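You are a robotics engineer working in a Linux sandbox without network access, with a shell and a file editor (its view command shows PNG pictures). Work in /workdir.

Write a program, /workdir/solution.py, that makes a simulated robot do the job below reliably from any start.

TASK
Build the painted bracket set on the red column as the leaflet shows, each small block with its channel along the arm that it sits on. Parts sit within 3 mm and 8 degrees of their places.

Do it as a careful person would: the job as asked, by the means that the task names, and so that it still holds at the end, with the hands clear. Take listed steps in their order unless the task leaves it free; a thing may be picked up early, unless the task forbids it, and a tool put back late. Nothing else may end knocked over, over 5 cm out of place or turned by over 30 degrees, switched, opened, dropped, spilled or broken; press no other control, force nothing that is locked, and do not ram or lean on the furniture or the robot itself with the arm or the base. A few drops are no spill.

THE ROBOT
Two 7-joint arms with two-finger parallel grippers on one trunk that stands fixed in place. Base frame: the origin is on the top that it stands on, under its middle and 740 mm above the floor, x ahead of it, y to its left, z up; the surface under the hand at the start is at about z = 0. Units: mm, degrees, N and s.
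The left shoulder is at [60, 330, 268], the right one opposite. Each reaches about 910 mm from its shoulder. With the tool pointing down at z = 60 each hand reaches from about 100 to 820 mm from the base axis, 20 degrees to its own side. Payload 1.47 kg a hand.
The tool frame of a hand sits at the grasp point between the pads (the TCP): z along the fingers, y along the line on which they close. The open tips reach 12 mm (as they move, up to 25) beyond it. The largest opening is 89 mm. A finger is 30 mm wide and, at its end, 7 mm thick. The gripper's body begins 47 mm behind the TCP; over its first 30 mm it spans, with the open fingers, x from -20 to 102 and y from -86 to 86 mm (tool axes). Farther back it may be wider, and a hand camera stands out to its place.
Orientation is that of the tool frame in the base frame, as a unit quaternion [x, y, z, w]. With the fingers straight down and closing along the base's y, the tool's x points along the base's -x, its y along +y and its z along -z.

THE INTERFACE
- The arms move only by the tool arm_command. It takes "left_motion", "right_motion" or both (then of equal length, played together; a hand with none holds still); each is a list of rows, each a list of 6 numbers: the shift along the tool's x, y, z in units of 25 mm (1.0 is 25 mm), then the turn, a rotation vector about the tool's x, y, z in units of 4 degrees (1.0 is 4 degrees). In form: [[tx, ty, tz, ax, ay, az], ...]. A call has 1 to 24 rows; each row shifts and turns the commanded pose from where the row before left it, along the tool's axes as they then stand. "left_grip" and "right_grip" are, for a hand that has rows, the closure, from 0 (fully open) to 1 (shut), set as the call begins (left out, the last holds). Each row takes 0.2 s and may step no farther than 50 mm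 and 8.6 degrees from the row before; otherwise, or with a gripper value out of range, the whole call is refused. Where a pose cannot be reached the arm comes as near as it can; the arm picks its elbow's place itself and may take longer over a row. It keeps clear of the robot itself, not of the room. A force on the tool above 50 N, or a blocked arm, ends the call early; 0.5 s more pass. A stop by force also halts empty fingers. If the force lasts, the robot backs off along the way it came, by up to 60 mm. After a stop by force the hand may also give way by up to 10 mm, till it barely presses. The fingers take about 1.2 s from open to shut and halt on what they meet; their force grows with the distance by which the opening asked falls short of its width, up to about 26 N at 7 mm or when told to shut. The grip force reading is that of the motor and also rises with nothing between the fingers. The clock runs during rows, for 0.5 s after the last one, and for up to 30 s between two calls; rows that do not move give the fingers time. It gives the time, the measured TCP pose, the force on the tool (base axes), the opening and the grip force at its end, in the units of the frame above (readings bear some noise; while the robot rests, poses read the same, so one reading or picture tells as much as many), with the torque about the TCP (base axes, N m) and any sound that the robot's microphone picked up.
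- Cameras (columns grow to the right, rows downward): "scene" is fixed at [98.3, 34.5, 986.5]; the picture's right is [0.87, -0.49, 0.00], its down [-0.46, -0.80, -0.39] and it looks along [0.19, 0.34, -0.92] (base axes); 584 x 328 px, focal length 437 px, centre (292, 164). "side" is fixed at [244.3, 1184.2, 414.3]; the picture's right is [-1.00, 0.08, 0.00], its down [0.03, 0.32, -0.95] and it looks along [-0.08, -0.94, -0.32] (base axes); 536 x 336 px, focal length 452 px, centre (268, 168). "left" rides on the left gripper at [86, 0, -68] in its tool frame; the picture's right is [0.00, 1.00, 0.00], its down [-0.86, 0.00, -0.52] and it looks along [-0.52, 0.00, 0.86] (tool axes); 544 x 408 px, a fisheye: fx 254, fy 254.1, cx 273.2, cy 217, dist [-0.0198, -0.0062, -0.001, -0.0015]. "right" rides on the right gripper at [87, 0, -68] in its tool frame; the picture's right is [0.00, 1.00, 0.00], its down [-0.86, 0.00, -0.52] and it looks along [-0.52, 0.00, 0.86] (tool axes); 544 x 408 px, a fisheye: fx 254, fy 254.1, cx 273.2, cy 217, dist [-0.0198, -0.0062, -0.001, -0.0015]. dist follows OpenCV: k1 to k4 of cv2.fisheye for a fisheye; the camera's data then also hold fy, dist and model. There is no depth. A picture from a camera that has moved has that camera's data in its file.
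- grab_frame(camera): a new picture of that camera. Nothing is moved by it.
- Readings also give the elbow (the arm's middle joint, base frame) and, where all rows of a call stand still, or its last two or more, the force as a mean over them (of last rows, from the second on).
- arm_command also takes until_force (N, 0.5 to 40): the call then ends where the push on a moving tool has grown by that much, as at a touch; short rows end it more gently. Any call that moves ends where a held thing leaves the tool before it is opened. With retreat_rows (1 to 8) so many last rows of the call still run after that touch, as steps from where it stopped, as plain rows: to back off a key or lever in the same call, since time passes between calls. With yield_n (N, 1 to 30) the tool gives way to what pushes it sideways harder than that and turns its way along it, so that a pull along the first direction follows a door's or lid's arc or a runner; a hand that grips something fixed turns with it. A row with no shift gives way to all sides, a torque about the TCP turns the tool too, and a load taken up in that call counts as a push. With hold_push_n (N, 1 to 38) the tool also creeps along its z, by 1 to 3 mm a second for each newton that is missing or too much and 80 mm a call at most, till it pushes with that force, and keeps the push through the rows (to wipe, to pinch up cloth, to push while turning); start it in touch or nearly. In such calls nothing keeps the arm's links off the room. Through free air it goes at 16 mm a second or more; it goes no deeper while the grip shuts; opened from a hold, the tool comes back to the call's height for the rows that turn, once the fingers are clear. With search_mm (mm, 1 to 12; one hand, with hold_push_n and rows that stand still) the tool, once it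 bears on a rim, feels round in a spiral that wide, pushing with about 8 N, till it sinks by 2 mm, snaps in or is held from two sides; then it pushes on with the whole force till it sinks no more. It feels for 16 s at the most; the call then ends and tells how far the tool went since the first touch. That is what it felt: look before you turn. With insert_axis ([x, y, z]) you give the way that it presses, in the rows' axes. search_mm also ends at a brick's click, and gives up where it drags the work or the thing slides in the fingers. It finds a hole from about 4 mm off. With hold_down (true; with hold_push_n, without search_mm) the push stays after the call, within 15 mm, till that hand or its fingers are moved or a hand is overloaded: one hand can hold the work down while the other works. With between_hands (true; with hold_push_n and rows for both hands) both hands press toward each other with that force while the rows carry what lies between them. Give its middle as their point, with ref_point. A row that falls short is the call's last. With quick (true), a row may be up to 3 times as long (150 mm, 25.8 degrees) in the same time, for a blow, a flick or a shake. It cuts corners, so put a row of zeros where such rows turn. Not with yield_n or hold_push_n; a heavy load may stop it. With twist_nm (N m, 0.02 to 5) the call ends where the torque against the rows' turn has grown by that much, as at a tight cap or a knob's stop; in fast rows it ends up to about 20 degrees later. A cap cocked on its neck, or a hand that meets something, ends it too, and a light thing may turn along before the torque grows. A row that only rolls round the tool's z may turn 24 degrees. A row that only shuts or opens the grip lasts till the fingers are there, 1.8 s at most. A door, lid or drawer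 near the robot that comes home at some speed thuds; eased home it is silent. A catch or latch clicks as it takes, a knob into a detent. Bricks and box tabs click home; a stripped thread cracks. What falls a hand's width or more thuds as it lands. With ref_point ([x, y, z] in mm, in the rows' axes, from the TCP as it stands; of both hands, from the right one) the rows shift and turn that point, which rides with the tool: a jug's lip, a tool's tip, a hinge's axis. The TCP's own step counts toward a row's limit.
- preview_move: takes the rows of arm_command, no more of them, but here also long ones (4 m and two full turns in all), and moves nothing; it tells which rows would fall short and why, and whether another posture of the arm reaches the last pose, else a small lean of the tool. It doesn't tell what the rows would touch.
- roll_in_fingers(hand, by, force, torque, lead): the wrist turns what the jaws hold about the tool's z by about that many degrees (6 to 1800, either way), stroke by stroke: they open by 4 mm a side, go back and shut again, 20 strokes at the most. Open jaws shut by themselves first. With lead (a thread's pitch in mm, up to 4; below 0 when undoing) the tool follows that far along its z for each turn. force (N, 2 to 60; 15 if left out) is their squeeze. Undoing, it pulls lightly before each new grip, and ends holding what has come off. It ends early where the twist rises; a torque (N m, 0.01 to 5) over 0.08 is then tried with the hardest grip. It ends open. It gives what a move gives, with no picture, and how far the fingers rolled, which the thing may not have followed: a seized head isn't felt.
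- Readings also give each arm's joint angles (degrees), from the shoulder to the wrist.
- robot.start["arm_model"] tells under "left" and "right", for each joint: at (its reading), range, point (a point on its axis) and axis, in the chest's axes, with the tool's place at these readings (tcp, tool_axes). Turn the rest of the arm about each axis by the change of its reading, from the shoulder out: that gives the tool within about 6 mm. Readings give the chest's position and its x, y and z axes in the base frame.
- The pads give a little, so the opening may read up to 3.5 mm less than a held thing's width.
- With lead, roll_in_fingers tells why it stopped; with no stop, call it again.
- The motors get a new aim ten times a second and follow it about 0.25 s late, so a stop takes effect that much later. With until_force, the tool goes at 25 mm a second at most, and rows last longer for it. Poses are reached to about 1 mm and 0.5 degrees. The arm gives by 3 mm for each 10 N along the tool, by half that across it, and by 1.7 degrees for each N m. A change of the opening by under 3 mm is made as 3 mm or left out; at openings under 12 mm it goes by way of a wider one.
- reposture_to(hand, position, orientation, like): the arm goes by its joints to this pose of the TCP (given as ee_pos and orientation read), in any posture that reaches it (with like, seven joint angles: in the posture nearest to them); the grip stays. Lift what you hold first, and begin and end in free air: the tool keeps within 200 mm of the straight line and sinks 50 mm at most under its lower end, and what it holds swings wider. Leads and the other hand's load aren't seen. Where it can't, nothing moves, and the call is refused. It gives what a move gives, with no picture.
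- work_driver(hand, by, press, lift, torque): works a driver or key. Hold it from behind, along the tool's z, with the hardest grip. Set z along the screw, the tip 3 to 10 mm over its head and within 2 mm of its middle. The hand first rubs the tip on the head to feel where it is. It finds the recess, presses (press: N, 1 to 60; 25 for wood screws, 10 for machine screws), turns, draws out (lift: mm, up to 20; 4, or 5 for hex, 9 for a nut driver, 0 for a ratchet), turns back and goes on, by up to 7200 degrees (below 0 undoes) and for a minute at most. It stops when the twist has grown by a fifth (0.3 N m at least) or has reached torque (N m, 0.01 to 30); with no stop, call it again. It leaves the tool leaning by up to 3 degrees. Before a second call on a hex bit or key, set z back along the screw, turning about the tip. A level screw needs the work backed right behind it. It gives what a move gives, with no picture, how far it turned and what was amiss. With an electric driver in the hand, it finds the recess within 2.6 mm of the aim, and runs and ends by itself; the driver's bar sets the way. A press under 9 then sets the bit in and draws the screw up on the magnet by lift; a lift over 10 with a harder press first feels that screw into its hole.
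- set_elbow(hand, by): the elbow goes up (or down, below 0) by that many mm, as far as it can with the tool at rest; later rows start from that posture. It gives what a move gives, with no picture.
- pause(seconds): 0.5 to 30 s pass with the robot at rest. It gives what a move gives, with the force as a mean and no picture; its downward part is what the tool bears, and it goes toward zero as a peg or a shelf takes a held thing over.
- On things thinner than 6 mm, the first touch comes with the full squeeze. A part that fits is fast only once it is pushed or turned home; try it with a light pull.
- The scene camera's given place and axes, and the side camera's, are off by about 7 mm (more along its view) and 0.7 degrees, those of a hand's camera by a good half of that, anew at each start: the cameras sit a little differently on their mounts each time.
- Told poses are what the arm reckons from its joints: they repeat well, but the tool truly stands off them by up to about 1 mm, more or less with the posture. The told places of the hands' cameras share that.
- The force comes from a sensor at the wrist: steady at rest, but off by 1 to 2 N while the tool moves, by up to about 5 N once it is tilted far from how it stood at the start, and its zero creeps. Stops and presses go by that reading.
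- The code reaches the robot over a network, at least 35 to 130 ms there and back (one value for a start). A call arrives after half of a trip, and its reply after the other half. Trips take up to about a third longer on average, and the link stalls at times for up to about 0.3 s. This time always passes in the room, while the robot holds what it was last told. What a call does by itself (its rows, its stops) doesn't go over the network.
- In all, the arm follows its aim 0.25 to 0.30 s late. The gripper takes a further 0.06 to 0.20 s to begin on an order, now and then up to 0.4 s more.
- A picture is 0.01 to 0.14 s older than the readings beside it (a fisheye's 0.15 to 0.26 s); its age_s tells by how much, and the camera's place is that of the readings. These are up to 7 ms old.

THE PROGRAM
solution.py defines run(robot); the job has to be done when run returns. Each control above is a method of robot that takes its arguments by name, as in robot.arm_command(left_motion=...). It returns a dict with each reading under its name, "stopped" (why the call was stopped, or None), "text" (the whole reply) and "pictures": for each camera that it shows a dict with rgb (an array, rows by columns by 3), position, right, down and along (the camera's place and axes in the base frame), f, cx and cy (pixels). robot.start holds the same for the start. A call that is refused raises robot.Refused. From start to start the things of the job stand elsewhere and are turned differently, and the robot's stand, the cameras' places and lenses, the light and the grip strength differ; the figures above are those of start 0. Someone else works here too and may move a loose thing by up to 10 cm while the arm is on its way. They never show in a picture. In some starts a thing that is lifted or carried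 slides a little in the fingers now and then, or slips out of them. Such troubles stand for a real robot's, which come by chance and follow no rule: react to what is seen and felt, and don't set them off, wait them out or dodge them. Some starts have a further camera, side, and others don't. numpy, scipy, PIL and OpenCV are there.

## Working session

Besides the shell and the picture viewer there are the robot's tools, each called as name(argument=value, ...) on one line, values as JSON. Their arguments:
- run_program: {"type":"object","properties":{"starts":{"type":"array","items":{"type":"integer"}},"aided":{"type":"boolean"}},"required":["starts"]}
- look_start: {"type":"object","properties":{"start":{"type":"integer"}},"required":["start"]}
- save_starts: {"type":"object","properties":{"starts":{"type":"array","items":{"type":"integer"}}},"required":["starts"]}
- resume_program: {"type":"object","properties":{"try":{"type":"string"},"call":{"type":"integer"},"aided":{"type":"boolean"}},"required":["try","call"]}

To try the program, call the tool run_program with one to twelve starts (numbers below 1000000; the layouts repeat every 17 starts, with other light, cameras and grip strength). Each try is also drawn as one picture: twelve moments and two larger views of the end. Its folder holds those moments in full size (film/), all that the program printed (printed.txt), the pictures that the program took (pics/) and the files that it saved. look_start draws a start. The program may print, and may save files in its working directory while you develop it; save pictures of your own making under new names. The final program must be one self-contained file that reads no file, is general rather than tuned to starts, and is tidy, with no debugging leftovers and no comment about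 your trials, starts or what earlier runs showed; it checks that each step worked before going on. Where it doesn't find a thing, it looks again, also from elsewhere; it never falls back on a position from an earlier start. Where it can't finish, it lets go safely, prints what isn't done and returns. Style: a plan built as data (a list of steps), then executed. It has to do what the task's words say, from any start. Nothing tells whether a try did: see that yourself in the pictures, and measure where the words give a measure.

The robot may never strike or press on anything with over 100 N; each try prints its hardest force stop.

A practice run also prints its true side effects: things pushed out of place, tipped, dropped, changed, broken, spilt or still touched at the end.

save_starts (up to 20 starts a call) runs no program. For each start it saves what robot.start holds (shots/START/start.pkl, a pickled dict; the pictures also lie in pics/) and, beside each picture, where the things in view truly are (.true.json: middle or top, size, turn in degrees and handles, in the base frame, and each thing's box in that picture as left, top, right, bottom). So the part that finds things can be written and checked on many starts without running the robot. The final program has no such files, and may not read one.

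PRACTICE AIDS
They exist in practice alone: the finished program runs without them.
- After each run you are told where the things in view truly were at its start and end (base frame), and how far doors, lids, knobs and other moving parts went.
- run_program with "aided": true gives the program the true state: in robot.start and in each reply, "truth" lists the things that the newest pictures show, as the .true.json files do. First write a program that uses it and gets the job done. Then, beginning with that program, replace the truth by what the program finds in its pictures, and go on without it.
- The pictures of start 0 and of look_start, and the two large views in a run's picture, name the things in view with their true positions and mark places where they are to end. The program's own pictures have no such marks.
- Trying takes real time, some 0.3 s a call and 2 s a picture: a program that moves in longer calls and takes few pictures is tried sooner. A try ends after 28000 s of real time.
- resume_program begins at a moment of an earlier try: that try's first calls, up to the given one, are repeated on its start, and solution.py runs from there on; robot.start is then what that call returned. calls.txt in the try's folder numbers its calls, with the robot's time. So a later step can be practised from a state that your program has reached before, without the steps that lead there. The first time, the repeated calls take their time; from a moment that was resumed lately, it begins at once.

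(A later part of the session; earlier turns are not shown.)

View /workdir/runs/017_start41/film.png

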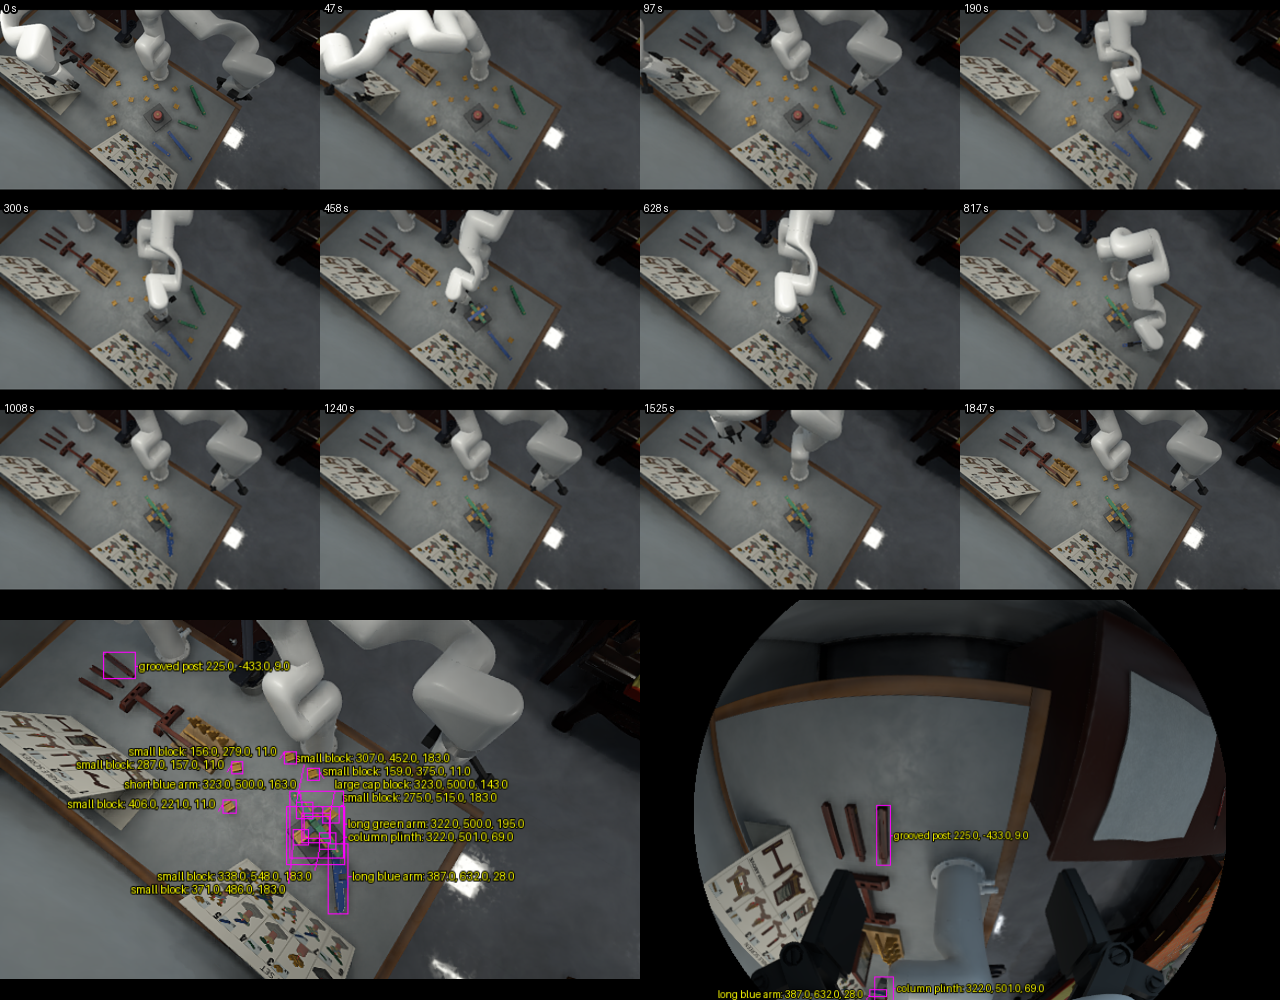

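```bash
cd /workdir && wc src/*.py && cat src/a_shapes.py src/a_z_plan.py src/b_vision.py
```

```text
  258  1425 10521 src/a_shapes.py
   25   210  1533 src/a_z_plan.py
  200  1274 10453 src/b_vision.py
  179  1199  9488 src/b_vision2.py
  186  1021  8909 src/c_arm.py
  222  1401 11477 src/d_scene.py
  413  2253 21141 src/e_job.py
 1483  8783 73522 total
"""Builds the painted bracket set on the red column, part by part as the leaflet shows.

Parts are found by colour, located by fitting their edges in the hand cameras' pictures, and
set in place by feel. Lengths are in mm, angles in degrees, forces in N; poses are 4x4 matrices.
"""
import itertools
import math
from collections import Counter, namedtuple
from contextlib import contextmanager, suppress
from functools import cached_property, lru_cache

import cv2
import numpy as np
from scipy import ndimage
from scipy.spatial import ConvexHull
from scipy.spatial.distance import cdist
from scipy.spatial.transform import Rotation


# ---------------------------------------------------------------- poses

def shift(x=0.0, y=0.0, z=0.0):
    pose = np.eye(4)
    pose[:3, 3] = x, y, z
    return pose


def turn(x=0.0, y=0.0, z=0.0):
    """The pose of a turn by the rotation vector (x, y, z)."""
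    pose = np.eye(4)
    pose[:3, :3] = cv2.Rodrigues(np.radians([float(x), float(y), float(z)]))[0]
    return pose


def inverse(pose):
    out = np.eye(4)
    out[:3, :3] = pose[:3, :3].T
    out[:3, 3] = -pose[:3, 3] @ pose[:3, :3]
    return out


def place(pose, points):
    return np.asarray(points, float) @ pose[:3, :3].T + pose[:3, 3]


def rotation_of(pose):
    return Rotation.from_matrix(pose[:3, :3]).as_rotvec(degrees=True)


def yaw_of(pose):
    return math.degrees(math.atan2(pose[1, 0] - pose[0, 1], pose[0, 0] + pose[1, 1]))


def lean_of(pose):
    return math.degrees(math.acos(np.clip(pose[2, 2], -1, 1)))


def wrap(angle, period=360.0):
    return (angle + period / 2) % period - period / 2


def norm(vectors):
    return np.linalg.norm(vectors, axis=-1)


def nudged(pose, step):
    """The pose shifted by step[:3] and turned about its origin by step[3:], in its parent's axes."""
    out = turn(*step[3:]) @ pose
    out[:3, 3] = pose[:3, 3] + step[:3]
    return out


def difference(pose, origin):
    """The step that nudges origin onto pose."""
    return np.r_[pose[:3, 3] - origin[:3, 3], rotation_of(pose @ inverse(origin))]


FINGERS_DOWN = np.diag([-1.0, 1.0, -1.0, 1.0])


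# ---------------------------------------------------------------- shapes

def box(xs, ys, zs):
    return np.array(list(itertools.product(xs, ys, zs)), float)


def taper(low, high, z0, z1, x=0.0, sides=4):
    """A regular frustum with the half widths low at z0 and high at z1."""
    angles = (np.arange(sides) + 0.5) * 2 * np.pi / sides
    ring = np.c_[np.cos(angles), np.sin(angles)] / np.cos(np.pi / sides)
    return np.r_[np.c_[ring * low + (x, 0), [z0] * sides], np.c_[ring * high + (x, 0), [z1] * sides]]


class Solid:
    """A union of convex pieces, each given by its corners."""

    def __init__(self, pieces):
        self.pieces = pieces
        self.faces = []
        for corners in pieces:
            planes = ConvexHull(corners).equations
            self.faces.append(planes[np.unique(planes.round(4), axis=0, return_index=True)[1]])
        self.corners = np.vstack(pieces)
        self.low, self.high = self.corners.min(0), self.corners.max(0)
        self.middle = (self.low + self.high) / 2
        self.radius = norm(self.corners - self.middle).max()

    def distance(self, points):
        """A lower bound of each point's distance from the solid; below 0 inside."""
        return np.min([(points @ f[:, :3].T + f[:, 3]).max(-1) for f in self.faces], axis=0)

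    def hides(self, eye, points):
        rays = eye - points
        length = norm(rays)
        rays = rays / length[:, None]
        hidden = np.zeros(len(points), bool)
        near = np.flatnonzero(norm(np.cross(self.middle - points, rays)) < self.radius)
        for faces in self.faces if len(near) else ():
            slope = rays[near] @ faces[:, :3].T + 1e-12
            reach = -(points[near] @ faces[:, :3].T + faces[:, 3] + 0.02) / slope
            enter = np.where(slope < 0, reach, 0).max(1).clip(0)
            leave = np.minimum(np.where(slope > 0, reach, np.inf).min(1), length[near])
            hidden[near] |= leave > enter + 0.05
        return hidden


class Shape(Solid):
    """A solid with sample points along its true edges; turned by `period` it looks the same."""

    def __init__(self, name, colour, period, pieces, smooth=()):
        super().__init__([*pieces, *smooth])
        self.name, self.colour, self.period = name, colour, period
        points, tangents = [], []
        for corners, faces in zip(pieces, self.faces):
            on = np.abs(corners @ faces[:, :3].T + faces[:, 3]) < 1e-3
            for i, j in itertools.combinations(range(len(corners)), 2):
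                if (on[i] & on[j]).sum() >= 2:
                    edge = corners[j] - corners[i]
                    count = max(1, round(norm(edge) / 2))
                    points += [corners[i] + edge * (k + 0.5) / count for k in range(count)]
                    tangents += [edge / norm(edge)] * count
        points, tangents = np.array(points), np.array(tangents)
        first = np.cross(tangents, (0.31, 0.53, 0.79))
        first /= norm(first)[:, None]
        angles = (np.arange(48)[:, None] + 0.37) * np.pi / 24
        ring = first[:, None] * np.cos(angles) + np.cross(tangents, first)[:, None] * np.sin(angles)
        filled = (self.distance(points[:, None] + 0.05 * ring) < 0).mean(1)
        sharp = (np.abs(filled - 0.5) > 0.09) & (filled < 0.9)
        self.points, self.tangents = points[sharp], tangents[sharp]


def block_shape(name, period, half, height, ears, boss=()):
    """A gold block: a flared foot, a slab and, beside the channels, ears over the given spans."""
    fifth = height / 5
    return Shape(name, 'gold', period, [
        taper(0.73 * half, 0.81 * half, 0, fifth), taper(0.81 * half, half, fifth, 2 * fifth),
        taper(half, half, 2 * fifth, 3 * fifth), *boss, *(box(xs, ys, (3 * fifth, height)) for xs, ys in ears)])


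def arm_shape(name, colour, peg, foot):
    """Green arms have their notch on top, blue ones below; long ones stand on a foot."""
    end, top = peg + 14, foot + 26
    notch = [(9.4, top)] if colour == 'blue' else [(10.9, top), (9.4, top - 1.5)]
    outline = [(9.4, foot), (end - 27, foot), (end - 15, foot + 2), (end - 7, foot + 6),
               (end - 2, foot + 11.5), (end, foot + 17), (end, top), *notch]
    stand = [(9.4, 0), (32, 0), (35, 5), (35, foot), (9.4, foot)]
    web = (foot + 13, top) if colour == 'blue' else (0 if foot else 5, foot + 13)
    pieces = [box((-9.4, 9.4), (-9, 9), web)]
    for side in (-1, 1):
        for profile in [outline, stand] if foot else [outline]:
            pieces.append(np.array([(side * x, y, z) for x, z in profile for y in (-9, 9)], float))
        pieces.append(taper(3.5, 3.5, top, top + 6.5, side * peg))
    return Shape(name, colour, 180, pieces)


def column_shape():
    tenon = np.r_[taper(7, 7, 125.2, 135.2), taper(5.8, 5.8, 135.2, 137.3)[4:]]
    return Shape('column', 'red', 90, [taper(64.8, 64.8, 2, 35.2), tenon, taper(24, 22, 116, 125.2, sides=32)],
                 smooth=[taper(24, 24, 35.2, 116, sides=32), taper(36, 36, 35.2, 45, sides=16)])


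COLUMN = column_shape()
CAP = block_shape('cap block', 90, 27.9, 35, itertools.product([(9.4, 27.9), (-9.4, -27.9)], repeat=2),
                  [taper(8, 8, 21, 25.7)])
BLOCK = block_shape('small block', 180, 14.95, 21, [((-14.95, 14.95), (9.4 * s, 14.95 * s)) for s in (-1, 1)])
SHORT_GREEN = arm_shape('short green arm', 'green', 50, 0)
SHORT_BLUE = arm_shape('short blue arm', 'blue', 50, 0)
LONG_GREEN = arm_shape('long green arm', 'green', 90, 12.5)
LONG_BLUE = arm_shape('long blue arm', 'blue', 90, 12.5)


def finger_reach(opening):
    """How far the tips reach beyond the TCP: the fingers swing on 55 mm links."""
    return math.sqrt(55 ** 2 - (opening / 2 - 9) ** 2) - 30


def gripper_pieces(opening):
    """Fingers, knuckles, body and camera, in the tool's frame."""
    tip, half = finger_reach(opening), opening / 2
    pieces = []
    for side in (-1, 1):
        pieces.append(np.r_[box((-15.5, 15.5), (side * half, side * (half + 7.5)), (tip,)),
                            box((-15.5, 15.5), (side * half, side * (half + 15)), (tip - 42,))])
    for side in (-1, 1):
        pieces.append(np.r_[box((-19, 19), (side * half, side * (half + 25)), (tip - 36,)),
                            box((-19, 19), (side * half, side * (half + 42)), (tip - 62, tip - 85))])
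    return pieces + [box((-38, 38), (-56, 56), (-150, -60))]


def beads(radius, count, *corners):
    """Balls (x, y, z, radius) along a line through the corners, count to each stretch."""
    corners = np.array(corners, float)
    share = np.arange(count)[:, None] / count
    middles = np.vstack([a + share * (b - a) for a, b in zip(corners, corners[1:])] + [corners[-1]])
    return np.c_[middles, np.full(len(middles), radius)]


@lru_cache
def gripper_balls(opening):
    """Balls that fill the fingers, and balls that fill the rest of the gripper, in the tool's frame."""
    tip, half = finger_reach(opening), opening / 2
    fingers, body = [], [beads(40, 2, (0, -16, -100), (0, 16, -100)), beads(40, 1, (0, 0, -130), (0, 0, -150)),
                         beads(20, 1, (86, 0, -70), (86, 0, -78)), beads(12, 3, (75, 0, -98), (40, 0, -135)),
                         beads(20, 1, (-34, 0, -100), (-34, 0, -125))]
    for side in (-1, 1):
        for x in (-11, -4, 4, 11):
            fingers.append(beads(4, 3, (x, side * (half + 3.5), tip - 4), (x, side * (half + 7), tip - 24)))
        for x in (-6, 6):
            fingers.append(beads(10, 1, (x, side * (half + 9), tip - 34), (x, side * (half + 16), tip - 46)))
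        body.append(beads(20, 2, (0, side * (half + 20), tip - 68), (0, side * 32, -85)))
    return np.vstack(fingers), np.vstack(body)


def carried(pose, balls):
    return np.c_[place(pose, balls[:, :3]), balls[:, 3]]


def gap_between(first, second):
    return (cdist(first[:, :3], second[:, :3]) - first[:, 3:] - second[:, 3]).min()


POST = np.r_[beads(45, 2, (0, 0, 10), (0, 0, 70)), beads(30, 1, (35, 0, 105), (0, 0, 105)),
             beads(32, 20, (0, 0, 110), (-300, 0, 710))]


class Part:
    """A thing with its pose in the base frame or, while a hand holds it, in that tool's frame."""

    def __init__(self, shape, pose, holder=None):
        self.shape, self.pose, self.holder = shape, pose, holder

    @property
    def middle(self):
        return place(self.pose, self.shape.middle)

    @property
    def foot(self):
        return place(self.pose, self.shape.corners)[:, 2].min()


# ---------------------------------------------------------------- the plan

# place: in the column's frame; guides: what the part is fitted into; rim: from how high up.
Step = namedtuple('Step', 'name shape place guides rim')
ACROSS = turn(z=90)
PLAN = [
    Step('cap block', CAP, shift(z=125.2), ['column'], 12),
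    Step('short green arm', SHORT_GREEN, shift(z=146.2), ['cap block'], 14),
    Step('short blue arm', SHORT_BLUE, ACROSS @ shift(z=146.2), ['cap block', 'short green arm'], 26),
    Step('lower block 1', BLOCK, shift(50, 0, 172.2), ['short green arm'], 7),
    Step('lower block 2', BLOCK, shift(-50, 0, 172.2), ['short green arm'], 7),
    Step('lower block 3', BLOCK, ACROSS @ shift(50, 0, 172.2), ['short blue arm'], 7),
    Step('lower block 4', BLOCK, ACROSS @ shift(-50, 0, 172.2), ['short blue arm'], 7),
    Step('long green arm', LONG_GREEN, shift(z=172.2), ['lower block 1', 'lower block 2'], 9),
    Step('long blue arm', LONG_BLUE, ACROSS @ shift(z=172.2), ['lower block 3', 'lower block 4', 'long green arm'], 38),
    Step('upper block 1', BLOCK, shift(90, 0, 210.7), ['long green arm'], 7),
    Step('upper block 2', BLOCK, shift(-90, 0, 210.7), ['long green arm'], 7),
    Step('upper block 3', BLOCK, ACROSS @ shift(90, 0, 210.7), ['long blue arm'], 7),
    Step('upper block 4', BLOCK, ACROSS @ shift(-90, 0, 210.7), ['long blue arm'], 7),
]
PLACES = {'column': np.eye(4), **{step.name: step.place for step in PLAN}}
KIT = (CAP, LONG_GREEN, LONG_BLUE, SHORT_GREEN, SHORT_BLUE, BLOCK)
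TRIES = 10


# ---------------------------------------------------------------- pictures and edge fitting

class View:
    """One picture with its camera. A hand camera's mount error is taken from its arm."""

    def __init__(self, picture, arm=None):
        self.data, self.arm = picture, arm
        self.rgb = picture['rgb'].astype(np.float32)
        self.told = np.eye(4)
        self.told[:3] = np.array([picture[key] for key in ('right', 'down', 'along', 'position')]).T
        self.told[:3, :3] = Rotation.from_matrix(self.told[:3, :3]).as_matrix()
        self.focal = np.array([picture['f'], picture.get('fy', picture['f'])])
        self.centre = np.array([picture['cx'], picture['cy']]) - 0.5
        self.dist = picture.get('dist')
        self.jitter = np.zeros(6)
        if arm:
            self.tool = arm.pose
            self.gripper = Solid(gripper_pieces(arm.opening))

    @property
    def pose(self):
        error = self.jitter + (self.arm.mount if self.arm else 0)
        return self.told @ nudged(np.eye(4), error)

    @cached_property
    def masks(self):
        return paint_masks(self.rgb)

    def bend(self, angle):
        return angle * (1 + sum(k * angle ** (2 * i + 2) for i, k in enumerate(self.dist)))

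    def pixels(self, local):
        """Where points in the camera's frame appear."""
        if self.dist is None:
            return self.centre + self.focal * local[..., :2] / np.maximum(local[..., 2:], 1e-3)
        radius = norm(local[..., :2]) + 1e-9
        angle = np.minimum(np.arctan2(radius, local[..., 2]), 1.5)
        return self.centre + self.focal * local[..., :2] * (self.bend(angle) / radius)[..., None]

    def project(self, points):
        return self.pixels(place(inverse(self.pose), points))

    def ground(self, pixels, height):
        """The points at that height that appear at these pixels."""
        flat = (np.asarray(pixels, float) - self.centre) / self.focal
        depth = np.ones(flat.shape[:-1])
        if self.dist is not None:
            radius = angle = norm(flat) + 1e-9
            for _ in range(6):
                angle = angle + radius - self.bend(angle)
            depth = radius / np.tan(angle)
        pose = self.pose
        rays = np.concatenate([flat, depth[..., None]], -1) @ pose[:3, :3].T
        return pose[:3, 3] + rays * ((height - pose[2, 3]) / np.minimum(rays[..., 2:], -1e-3))

    def covers(self, pixels, margin=5):
        size = np.array(self.rgb.shape[1::-1])
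        inside = ((pixels > margin) & (pixels < size - margin)).all(-1)
        if self.arm:
            inside &= norm(pixels - size / 2) < size[0] / 2 - 10 - margin
            inside &= pixels[..., 1] < 0.86 * size[1] - margin
        return inside

    def pose_of(self, part):
        """The part's pose in the base frame when the picture was taken."""
        return self.tool @ part.pose if part.holder else part.pose

    def shows(self, points, others=()):
        """Which points lie in the picture and are hidden by neither the gripper nor the others."""
        eye = self.pose[:3, 3]
        seen = self.covers(self.project(points))
        solids = [(other.shape, self.pose_of(other)) for other in others]
        for solid, pose in solids + ([(self.gripper, self.tool)] if self.arm else []):
            back = inverse(pose)
            seen[seen] = ~solid.hides(place(back, eye), place(back, points[seen]))
        return seen


class Trace:
    """The edge samples of one part that one picture shows, and where the picture has them."""

    def __init__(self, view, part, others):
        self.view, self.part = view, part
        shape, pose = part.shape, view.pose_of(part)
        seen = view.shows(place(pose, shape.points), [part, *(o for o in others if o is not part)])
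        self.points, self.tangents = shape.points[seen], shape.tangents[seen]
        self.weight = np.ones(len(self.points))
        side = place(inverse(pose), view.pose[:3, 3])[1]
        if shape.colour in ('green', 'blue') and abs(side) > 12:
            lined = (self.points[:, 1] * np.sign(side) > 8.9) & (np.abs(self.points[:, 0]) > 12)
            self.weight[lined] = 0.15

    def search(self, reach):
        """Looks across each edge, as far as reach pixels, for the nearest clear step in colour."""
        view, pose = self.view, self.view.pose_of(self.part)
        at = view.project(place(pose, self.points))
        along = view.project(place(pose, self.points + self.tangents)) - at
        spacing = 2 * norm(along) + 1e-9
        along *= 2 / spacing[:, None]
        self.normals = np.c_[-along[:, 1], along[:, 0]]
        step = 0.25 if reach < 4 else 0.5
        span = round(0.75 / step) if reach < 4 else 2
        offsets = np.arange(-reach - 1.5, reach + 1.51, step)
        grid = (at[:, None, None] + self.normals[:, None, None] * offsets[:, None, None]
                + along[:, None, None] * np.array([-1.0, 0, 1])[:, None])
        grid = grid.reshape(len(at), -1, 2).astype(np.float32)
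        colours = cv2.remap(view.rgb, grid[..., 0], grid[..., 1], cv2.INTER_CUBIC)
        colours = colours.reshape(len(at), len(offsets), 3, 3).mean(2)
        change = colours[:, 2 * span:] - colours[:, :-2 * span]
        if self.part.shape is not COLUMN:
            change = change - 0.6 * change.mean(-1, keepdims=True)
        strength, offsets = norm(change), offsets[span + 1:-span - 1]
        middle = strength[:, 1:-1]
        peaks = (middle > strength[:, :-2]) & (middle >= strength[:, 2:])
        score = peaks * np.sqrt(middle) * np.exp(-(offsets / reach) ** 2)
        best, rows = score.argmax(1), np.arange(len(at))
        before, peak, after = (strength[rows, best + i] for i in range(3))
        self.offsets = offsets[best] + (step / 2 * (before - after) / (before - 2 * peak + after - 1e-9)).clip(-step, step)
        self.found = at + self.normals * self.offsets[:, None]
        gain = np.sqrt(90 / (colours.mean((1, 2)) + 15)).clip(1, 1.6)
        self.clear = np.clip((gain * peak - 2.5) / 8, 0, 1) * peaks.any(1)
        self.share = self.weight * np.minimum(spacing / 3, 1)
        if reach < 2.5:
            gaps = at[None] - at[:, None]
            across = np.abs(np.einsum('ijk,ik->ij', gaps, self.normals))
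            crowded = ((across > 0.5) & (across < 2.2) & (norm(gaps) < 2.8)).any(1)
            self.share = self.share * np.where(crowded, 0.15, 1)

    def equations(self, pivot):
        """The misfit of each sample, and its slopes for a step of the part and of the camera."""
        view, camera = self.view, self.view.pose
        points = place(view.pose_of(self.part), self.points)
        local = place(inverse(camera), points)
        at = view.pixels(local)
        slope = np.stack([((view.pixels(local + 0.01 * axis) - at) * self.normals).sum(1) / 0.01
                          for axis in np.eye(3)], 1)
        parent = inverse(view.tool) @ camera if self.part.holder else camera
        outer = slope @ parent[:3, :3].T
        lever = place(self.part.pose, self.points) - pivot
        return (((at - self.found) * self.normals).sum(1),
                np.c_[outer, np.radians(np.cross(lever, outer))],
                -np.c_[slope, np.radians(np.cross(local, slope))])


COARSE = (6, 4, 3, 2, 1.5, 1.5)


def fit(groups, views, others=(), reaches=COARSE, calibrate=False):
    """Moves each group of parts, as one body, onto its edges in the views.

    groups holds (parts, how far they may be off: 3 lengths and 3 angles). With calibrate the
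    cameras' mounts are fitted too. Returns each group's share of edges that the pictures confirm.
    """
    parts = [part for members, _ in groups for part in members]
    blockers = parts + [other for other in others if other not in parts]
    arms = list({view.arm: None for view in views}) if calibrate else []
    loose = list(views) if calibrate else []
    doubts = ([doubt for _, doubt in groups] + [(4, 4, 4, 0.5, 0.5, 0.5)] * len(arms)
              + [(0.3, 0.3, 0.3, 0.04, 0.04, 0.04)] * len(loose))
    stiffness = 1 / np.ravel(doubts).astype(float) ** 2
    starts = [members[0].pose for members, _ in groups]
    slot = {item: 6 * i for i, item in enumerate([*range(len(groups)), *arms, *loose])}
    traces = []
    for count, reach in enumerate(reaches):
        if count % 2 == 0:
            traces = [(i, Trace(view, part, blockers)) for i, (members, _) in enumerate(groups)
                      for part in members for view in views]
            traces = [(i, trace) for i, trace in traces if len(trace.points) > 4]
        for _, trace in traces:
            trace.search(reach)
        for softness in (reach / 2, reach / 3.5):
            state = np.concatenate([difference(members[0].pose, start) for (members, _), start in zip(groups, starts)]
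                                   + [arm.mount for arm in arms] + [view.jitter for view in loose])
            matrix, gradient = np.diag(stiffness), stiffness * state
            for i, trace in traces:
                misfit, of_part, of_camera = trace.equations(groups[i][0][0].pose[:3, 3])
                items = [i, trace.view.arm, trace.view] if calibrate else [i]
                index = np.concatenate([slot[item] + np.arange(6) for item in items])
                slopes = np.c_[of_part, of_camera, of_camera][:, :len(index)]
                weight = trace.clear * trace.share / (1 + (misfit / softness) ** 2) ** 2 / softness ** 2 / 2
                matrix[np.ix_(index, index)] += slopes.T @ (slopes * weight[:, None])
                gradient[index] += slopes.T @ (weight * misfit)
            steps = -np.linalg.solve(matrix, gradient).reshape(-1, 6)
            for (members, _), step in zip(groups, steps):
                pivot = members[0].pose[:3, 3]
                change = shift(*pivot + step[:3]) @ turn(*step[3:]) @ shift(*-pivot)
                for part in members:
                    part.pose = change @ part.pose
            for arm in arms:
                arm.mount = arm.mount + steps[slot[arm] // 6]
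            for view in loose:
                view.jitter = view.jitter + steps[slot[view] // 6]
    agreed, expected = np.zeros((len(groups), 2)), np.full((len(groups), 2), 1.0)
    for i, trace in traces:
        shares = trace.share[:, None] * (1 - trace.tangents[:, :2] ** 2)
        agreed[i] += shares[(trace.clear > 0.2) & (np.abs(trace.offsets) < 0.8)].sum(0)
        expected[i] += shares.sum(0)
    return np.sqrt((agreed / expected).prod(1))
```

```bash
cd /workdir && cat src/b_vision2.py src/c_arm.py
```

```text
# ---------------------------------------------------------------- finding things

HUES = {'gold': (36, 9, 0.4), 'green': (147, 25, 0.22), 'blue': (221, 16, 0.3), 'red': (4, 11, 0.35)}
Spot = namedtuple('Spot', 'middle yaw')
SURE = 0.5
TABLE = (300, 100)


def paint_masks(rgb):
    """Where a picture shows each paint, where anything grey, and where a wide, bare, grey surface."""
    smooth = cv2.GaussianBlur(rgb, (0, 0), 0.7)
    _, saturation, value = cv2.split(cv2.cvtColor(smooth, cv2.COLOR_RGB2HSV))
    grey = np.median(smooth[(saturation < 0.3) & (value > 40)], axis=0)
    hue, saturation, value = cv2.split(cv2.cvtColor(smooth / grey, cv2.COLOR_RGB2HSV))
    masks = {colour: (np.abs(wrap(hue - middle)) < width) & (saturation > least) & (value > 0.22)
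             for colour, (middle, width, least) in HUES.items()}
    masks['grey'] = (saturation < 0.2) & (value > 0.4)
    level = np.log(cv2.GaussianBlur(value, (0, 0), 1.0) + 0.1)
    plain = masks['grey'] & (np.hypot(*np.gradient(level)) < 0.025)
    wide = ndimage.distance_transform_edt(plain) > 3
    labels = ndimage.label(wide)[0]
    masks['bare'] = wide & (np.bincount(labels.ravel())[labels] > 9000)
    return {name: mask.astype(np.float32) for name, mask in masks.items()}


def sample(view, points, *names):
    """The named masks of a view at these points; 0 where the picture does not cover them."""
    pixels = view.project(points).astype(np.float32)
    pixels[~view.covers(pixels, 0)] = -10
    return [cv2.remap(view.masks[name], pixels[..., 0], pixels[..., 1], cv2.INTER_LINEAR) for name in names]


def footprint(views, colour, height, middle, radius, cell):
    """A map, seen from above, of where the views agree on one paint at that height."""
    axis = np.arange(-radius, radius, cell)
    points = np.dstack([*np.meshgrid(axis + middle[0], axis + middle[1]), np.full((len(axis),) * 2, height)])
    votes, against, count = np.zeros((3, len(axis), len(axis)))
    for view in views:
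        painted, grey = sample(view, points, colour, 'grey')
        rays = view.pose[:3, 3] - points
        weight = (100 * rays[..., 2] / norm(rays) ** 2) ** 2
        votes, against, count = votes + weight * painted, against + weight * grey, count + painted
    agreed = ((votes > 2 * against) & (count > min(1.5, len(views) / 2 - 0.4))).astype(np.uint8)
    for operation in (cv2.MORPH_CLOSE, cv2.MORPH_OPEN):
        agreed = cv2.morphologyEx(agreed, operation, np.ones((3, 3)))
    return agreed, points


def patches(agreed):
    """The connected patches of a map; one that narrows between two wide places is split there."""
    depth = ndimage.distance_transform_edt(agreed)
    labels, _ = ndimage.label(agreed)
    cores = depth > 0.5 * np.r_[np.inf, ndimage.maximum(depth, labels, range(1, labels.max() + 1))][labels]
    seeds, _ = ndimage.label(cores)
    split = seeds[tuple(ndimage.distance_transform_edt(seeds == 0, return_indices=True)[1])] * agreed
    whole = [np.nonzero(labels == label) for label in range(1, labels.max() + 1)]
    return whole + [np.nonzero(split == label) for cells in whole if len(np.unique(split[cells])) > 1
                    for label in np.unique(split[cells])]


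def spots(views, shape, middle, radius, floor=0.0):
    """The places near middle that have the paint and about the size of the shape."""
    size = shape.high - shape.low if shape is not COLUMN else (52, 48, 48)
    height = floor + (100 if shape is COLUMN else 15)
    agreed, points = footprint(views, shape.colour, height, middle, radius, 4.0 if shape is COLUMN else 2.0)
    found = []
    for cells in patches(agreed) if agreed.any() else ():
        centre, sides, yaw = cv2.minAreaRect(points[cells][:, :2].astype(np.float32))
        length, width = max(sides), min(sides)
        if 0.75 * size[0] < length < size[0] + (60 if shape is COLUMN else 30) \
                and 0.6 * min(size) < width < max(size[1:]) + 25:
            found.append(Spot(np.array([*centre, floor]), yaw if sides[0] > sides[1] else yaw + 90))
    return found


def lying(shape, spot, rest=np.eye(4), yaw=0.0):
    """The pose of the shape with its middle at the spot, turned as in rest and then by yaw."""
    pose = turn(z=spot.yaw + yaw) @ rest
    pose[:3, 3] = spot.middle - np.r_[place(pose, shape.middle)[:2], place(pose, shape.corners)[:, 2].min()]
    return pose


def nearest_views(views, point, count, others=()):
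    """The views that show the point from nearest."""
    showing = [view for view in views if view.shows(point[None], others)[0]]
    return sorted(showing, key=lambda view: norm(view.pose[:3, 3] - point))[:count]


def best_fit(shape, poses, views, others, doubt, reaches):
    """Fits the shape from each of the poses. Returns the best agreement and its part."""
    best = (0.0, None)
    for pose, slide in itertools.product(poses, (0, -9, 9) if shape.colour in ('green', 'blue') else (0,)):
        part = Part(shape, pose @ shift(slide))
        agreement, = fit([([part], doubt)], views, others, reaches)
        if agreement > best[0]:
            best = max(best, (agreement * painted_share(part, views, others), part), key=lambda entry: entry[0])
    return best


def recognise(shape, spot, views, others, tumbled=False):
    """Tries the ways in which the shape can lie at the spot. Returns the best agreement and its part."""
    stride = {'gold': 30, 'red': 9}.get(shape.colour, 180)
    trials = [(np.eye(4), yaw) for yaw in range(0, shape.period, stride)]
    if tumbled:
        trials += [(turn(x=180), yaw) for _, yaw in trials]
        sides = [turn(x=90), turn(y=90)] if shape is BLOCK else [turn(x=90)]
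        trials += [(side, yaw) for side in sides for yaw in range(0, 360, stride)]
    return best_fit(shape, [lying(shape, spot, rest, yaw) for rest, yaw in trials],
                    nearest_views(views, spot.middle + (0, 0, 15), 4), others,
                    (8, 8, 1, 0.2, 0.2, 15), (8, 6, 4, 3, 2, 1.5))


def painted_share(part, views, others):
    """How much of the part's inside shows its paint, in the view that shows it best."""
    shape, shares = part.shape, [0.0]
    inner = np.array([corners.mean(0) * 0.6 + corner * 0.4 for corners in shape.pieces for corner in corners])
    inner = inner[(inner[:, 2] > 60) & (inner[:, 2] < 125)] if shape is COLUMN else inner
    for view in views:
        points = place(view.pose_of(part), inner)
        seen = view.shows(points, [other for other in others if other is not part])
        if seen.mean() > 0.3:
            shares.append(sample(view, points[seen][None], shape.colour)[0].mean())
    return min(1.0, max(shares) / 0.8)


def overlap(first, second):
    inside = first.shape.distance(place(inverse(first.pose) @ second.pose, second.shape.points)) < -1
    return inside.mean() > 0.05 or norm(first.middle - second.middle) < 14


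def discover(shape, count, views, known, middle, radius, tumbled=False, floor=0.0):
    """Up to count parts of that shape that the views show near middle, besides the known ones."""
    places = [spot for spot in spots(views, shape, middle, radius, floor)
              if not any(overlap(part, Part(shape, lying(shape, spot))) for part in known if part.shape is shape)]
    rated = [recognise(shape, spot, views, known, tumbled) for spot in places]
    found = []
    for agreement, part in sorted(rated, key=lambda entry: -entry[0]):
        note('  rated', shape.name, agreement, part and part.middle, part and lean_of(part.pose))  #D
        if agreement > SURE and len(found) < count and not any(overlap(other, part) for other in known + found):
            found.append(part)
    return found


def calibrate(parts, views, reaches):
    """Fits the hand cameras' mounts together with parts that stand on the table."""
    return fit([([part], (6, 6, 0.3, 0.05, 0.05, 10)) for part in parts], views, (), reaches, calibrate=True)


class Room:
    """How far each place over the table is from whatever no picture has looked through."""

    CELL = 10.0
    LOW, HIGH = np.array([-200.0, -800, 20]), np.array([800.0, 1000, 290])

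    def __init__(self):
        axes = [np.arange(low, high + 1, self.CELL) for low, high in zip(self.LOW, self.HIGH)]
        self.points = np.stack(np.meshgrid(*axes, indexing='ij'), -1)
        self.free = np.zeros(self.points.shape[:3], bool)
        self.depth = np.maximum(self.points[..., 2] - self.HIGH[2], 0)

    def carve(self, views, parts, robot):
        """Frees what lies before bare table in a view, and the places of the parts and the robot."""
        flat = self.points.reshape(len(self.points), -1, 3)
        for view in views:
            self.free |= sample(view, flat, 'bare')[0].reshape(self.free.shape) > 0.5
        for part in parts:
            near = norm(self.points - part.middle) < part.shape.radius + 30
            self.free[near] |= part.shape.distance(place(inverse(part.pose), self.points[near])) < 30
        for *middle, radius in robot:
            self.free |= norm(self.points - middle) < radius + 40
        standing = np.logical_and.accumulate(ndimage.binary_dilation(~self.free, np.ones((5, 5, 1))), axis=2)
        self.depth = ndimage.distance_transform_edt(self.free | ~standing, sampling=self.CELL) - self.CELL / 2

    def gap(self, balls):
        index = ((balls[:, :3] - self.LOW) / self.CELL).T
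        above = np.maximum(balls[:, 2] - self.HIGH[2], 0)
        return (ndimage.map_coordinates(self.depth, index, order=1, mode='nearest') + above - balls[:, 3]).min()


# ---------------------------------------------------------------- the arms

class Trouble(Exception):
    """A step did not go as planned."""


class Chain:
    """An arm's kinematics, from the model that the robot tells."""

    def __init__(self, model, chest):
        self.at, self.limits = np.array(model['at']), np.array(model['range'])
        self.points = place(chest, model['point'])
        self.axes = np.array(model['axis']) @ chest[:3, :3].T
        self.axes /= norm(self.axes)[:, None]
        self.tool = shift(*place(chest, model['tcp']))
        self.tool[:3, :3] = Rotation.from_matrix(chest[:3, :3] @ np.array(model['tool_axes']).T).as_matrix()
        self.shoulder = self.points[0]
        self.sense = np.sign(self.axes[0, 2])

    def frames(self, joints):
        """The tool's pose, and a point on each joint's axis with that axis."""
        moved, points, axes = np.eye(4), np.empty((7, 3)), np.empty((7, 3))
        for i, (point, axis) in enumerate(zip(self.points, self.axes)):
            points[i], axes[i] = moved[:3, :3] @ point + moved[:3, 3], moved[:3, :3] @ axis
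            swing = turn(*axis * (joints[i] - self.at[i]))
            swing[:3, 3] = point - swing[:3, :3] @ point
            moved = moved @ swing
        return moved @ self.tool, points, axes

    def solve(self, pose, joints, locked=()):
        """The joint angles nearest to the given ones that reach the pose, or None."""
        joints, free = np.array(joints, float), [i for i in range(7) if i not in locked]
        for _ in range(25):
            tool, points, axes = self.frames(joints)
            error = difference(pose, tool) * (1, 1, 1, 4, 4, 4)
            if norm(error) < 0.5:
                return joints
            slopes = np.c_[np.radians(np.cross(axes, tool[:3, 3] - points)), 4 * axes][free].T
            step = slopes.T @ np.linalg.solve(slopes @ slopes.T + 1e-3 * np.eye(6), error)
            joints[free] += step / max(1, np.abs(step).max() / 20)
        return None

    def margin(self, joints):
        """How far the joint nearest to an end of its range is from it."""
        return np.minimum(joints - self.limits[:, 0], self.limits[:, 1] - joints).min()

    def links(self, joints):
        """The tool's pose, and balls (x, y, z, radius) that fill the arm's near and far half."""
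        tool, points, axes = self.frames(joints)
        shoulder, top, elbow, wrist, flange = points[[1, 2, 3, 5, 6]]
        at_shoulder, at_elbow, at_wrist = axes[[1, 3, 5]] * self.sense
        upper, fore = (top - shoulder) / 293, axes[4] * self.sense
        near = [beads(53, 1, shoulder * (1, 1, 0.15), shoulder * (1, 1, 0.22)),
                beads(43, 6, shoulder * (1, 1, 0.35), shoulder),
                beads(47, 3, shoulder, shoulder + 78 * at_shoulder, shoulder + 78 * at_shoulder + 110 * upper,
                      shoulder + 120 * upper),
                beads(48, 4, shoulder + 160 * upper, top)]
        far = [beads(48, 3, elbow, elbow - 75 * at_elbow, wrist - 280 * fore - 70 * at_elbow, wrist - 270 * fore),
               beads(46, 3, wrist - 230 * fore, wrist - 160 * fore),
               beads(38, 3, wrist - 140 * fore, wrist - 80 * fore - 60 * at_wrist, wrist - 60 * at_wrist),
               beads(42, 3, wrist + 15 * at_wrist, flange - 110 * tool[:3, 2], flange)]
        return tool, np.vstack(near), np.vstack(far)

    def polar(self, pose):
        """Distance and bearing from the shoulder, height, lean (2) and roll: 0 with the camera outward."""
        x, y = pose[:2, 3] - self.shoulder[:2]
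        bearing = math.degrees(math.atan2(y, x))
        local = turn(z=-bearing) @ pose
        axis = np.array([local[1, 2], -local[0, 2]])
        lean = axis / (norm(axis) + 1e-12) * math.degrees(math.atan2(norm(axis), -local[2, 2]))
        level = turn(*-lean) @ local
        roll = math.degrees(math.atan2(level[1, 0], level[0, 0]))
        return np.array([math.hypot(x, y), bearing, pose[2, 3], *lean, roll])

    def from_polar(self, values):
        distance, bearing, height, lean_x, lean_y, roll = values
        return (shift(*self.shoulder[:2], height) @ turn(z=bearing) @ shift(distance)
                @ turn(lean_x, lean_y) @ turn(z=roll + 180) @ FINGERS_DOWN)

    def posture(self, pose):
        """The joint angles, elbow up, for the pose; None where they do not reach it."""
        distance, bearing, _, _, _, roll = self.polar(pose)
        home = np.array([bearing * self.sense, 0, 0, 125, 0, 55, -roll * self.sense])
        joints = self.solve(pose, home, locked=(2,)) if distance < 850 else None
        return joints if joints is not None and self.margin(joints) > 2 and joints[3] > 35 else None


def line(start, goal, step=40):
    """A straight way in rows that the arm takes."""
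    change = difference(goal, start)
    count = max(1, math.ceil(norm(change[:3]) / step), math.ceil(norm(change[3:]) / 8))
    return [nudged(start, change * (i + 1) / count) for i in range(count)]


def raised(pose, height):
    return shift(z=height) @ pose


class Arm:
    """One arm with its gripper and camera. Both arms share one record of the latest readings."""

    def __init__(self, robot, name, readings):
        self.robot, self.name, self.readings = robot, name, readings
        chest = shift(*readings['chest position'])
        chest[:3, :3] = Rotation.from_matrix(np.array(readings['chest axes']).T).as_matrix()
        self.chain = Chain(readings['arm_model'][name], chest)
        self.aim = self.pose
        self.mount = np.zeros(6)
        self.side = np.sign(self.chain.shoulder[1])
        self.rest = self.chain.from_polar([330, 85 * self.side, 350, 0, 0, 0])
        tool, near, far = self.chain.links(self.chain.posture(self.rest))
        hand = [carried(tool, balls) for balls in gripper_balls(89)]
        self.resting_space = np.r_[near + (0, 0, 0, 30), np.vstack([far, *hand]) + (0, 0, 0, 20)]

    @property
    def pose(self):
        pose = shift(*self.readings[f'{self.name}_ee_pos'])
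        pose[:3, :3] = Rotation.from_quat(self.readings[f'{self.name}_orientation']).as_matrix()
        return pose

    @property
    def opening(self):
        return self.readings[f'{self.name}_grip_width']

    def order(self, control, **arguments):
        try:
            reply = getattr(self.robot, control)(**arguments)
        except self.robot.Refused as refusal:
            raise Trouble(f'the {self.name} arm refused: {refusal}') from None
        self.readings.update(reply)
        return reply

    def rows(self, poses):
        steps = [inverse(a) @ b for a, b in zip([self.aim, *poses], poses)]
        return [np.r_[step[:3, 3] / 25, rotation_of(step) / 4].tolist() for step in steps]

    def play(self, poses, opening=None, **options):
        """Goes through the poses. Returns why it ended early, or None."""
        if opening is not None:
            options[f'{self.name}_grip'] = float(np.clip(1 - opening / 89, 0, 1))
        for first in range(0, len(poses), 24):
            batch = poses[first:first + 24]
            reply = self.order('arm_command', **{f'{self.name}_motion': self.rows(batch)}, **options)
            self.aim = batch[-1]
            error = difference(self.pose, self.aim)
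            if reply['stopped'] or 'out of reach' in reply['text'] or norm(error[:3]) > 6:
                self.aim = self.pose
                return reply['stopped'] or 'out of reach'
        return None

    def go(self, poses, **options):
        reason = self.play(poses, **options)
        if reason:
            raise Trouble(f'the {self.name} arm did not arrive: {reason}')

    def move(self, goal, step=40):
        self.go(line(self.aim, goal, step))

    def swing(self, goal):
        """Goes to the goal joint by joint, ending with the elbow up."""
        reply = self.order('reposture_to', hand=self.name, position=goal[:3, 3].tolist(),
                           orientation=Rotation.from_matrix(goal[:3, :3]).as_quat().tolist(),
                           like=self.chain.posture(goal).tolist())
        self.aim = self.pose if reply['stopped'] else goal
        if reply['stopped']:
            raise Trouble(f'the {self.name} arm did not arrive: {reply["stopped"]}')

    def grip(self, opening):
        self.play([self.aim], opening)

    def settle(self, goal):
        """Each move lands a little differently: hops till the tool stands close enough to the goal."""
        bias = np.zeros(6)
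        for _ in range(4):
            aim = nudged(goal, -bias)
            self.go([*line(self.aim, raised(aim, 2), 10), aim, aim])
            error = difference(self.pose, goal)
            if norm(error[:2]) < 0.4 and abs(error[5]) < 0.3:
                return
            bias[[0, 1, 5]] += 0.6 * error[[0, 1, 5]]

    def look(self):
        self.play([self.aim])
        return View(self.robot.grab_frame(camera=self.name)['pictures'][self.name], self)
```

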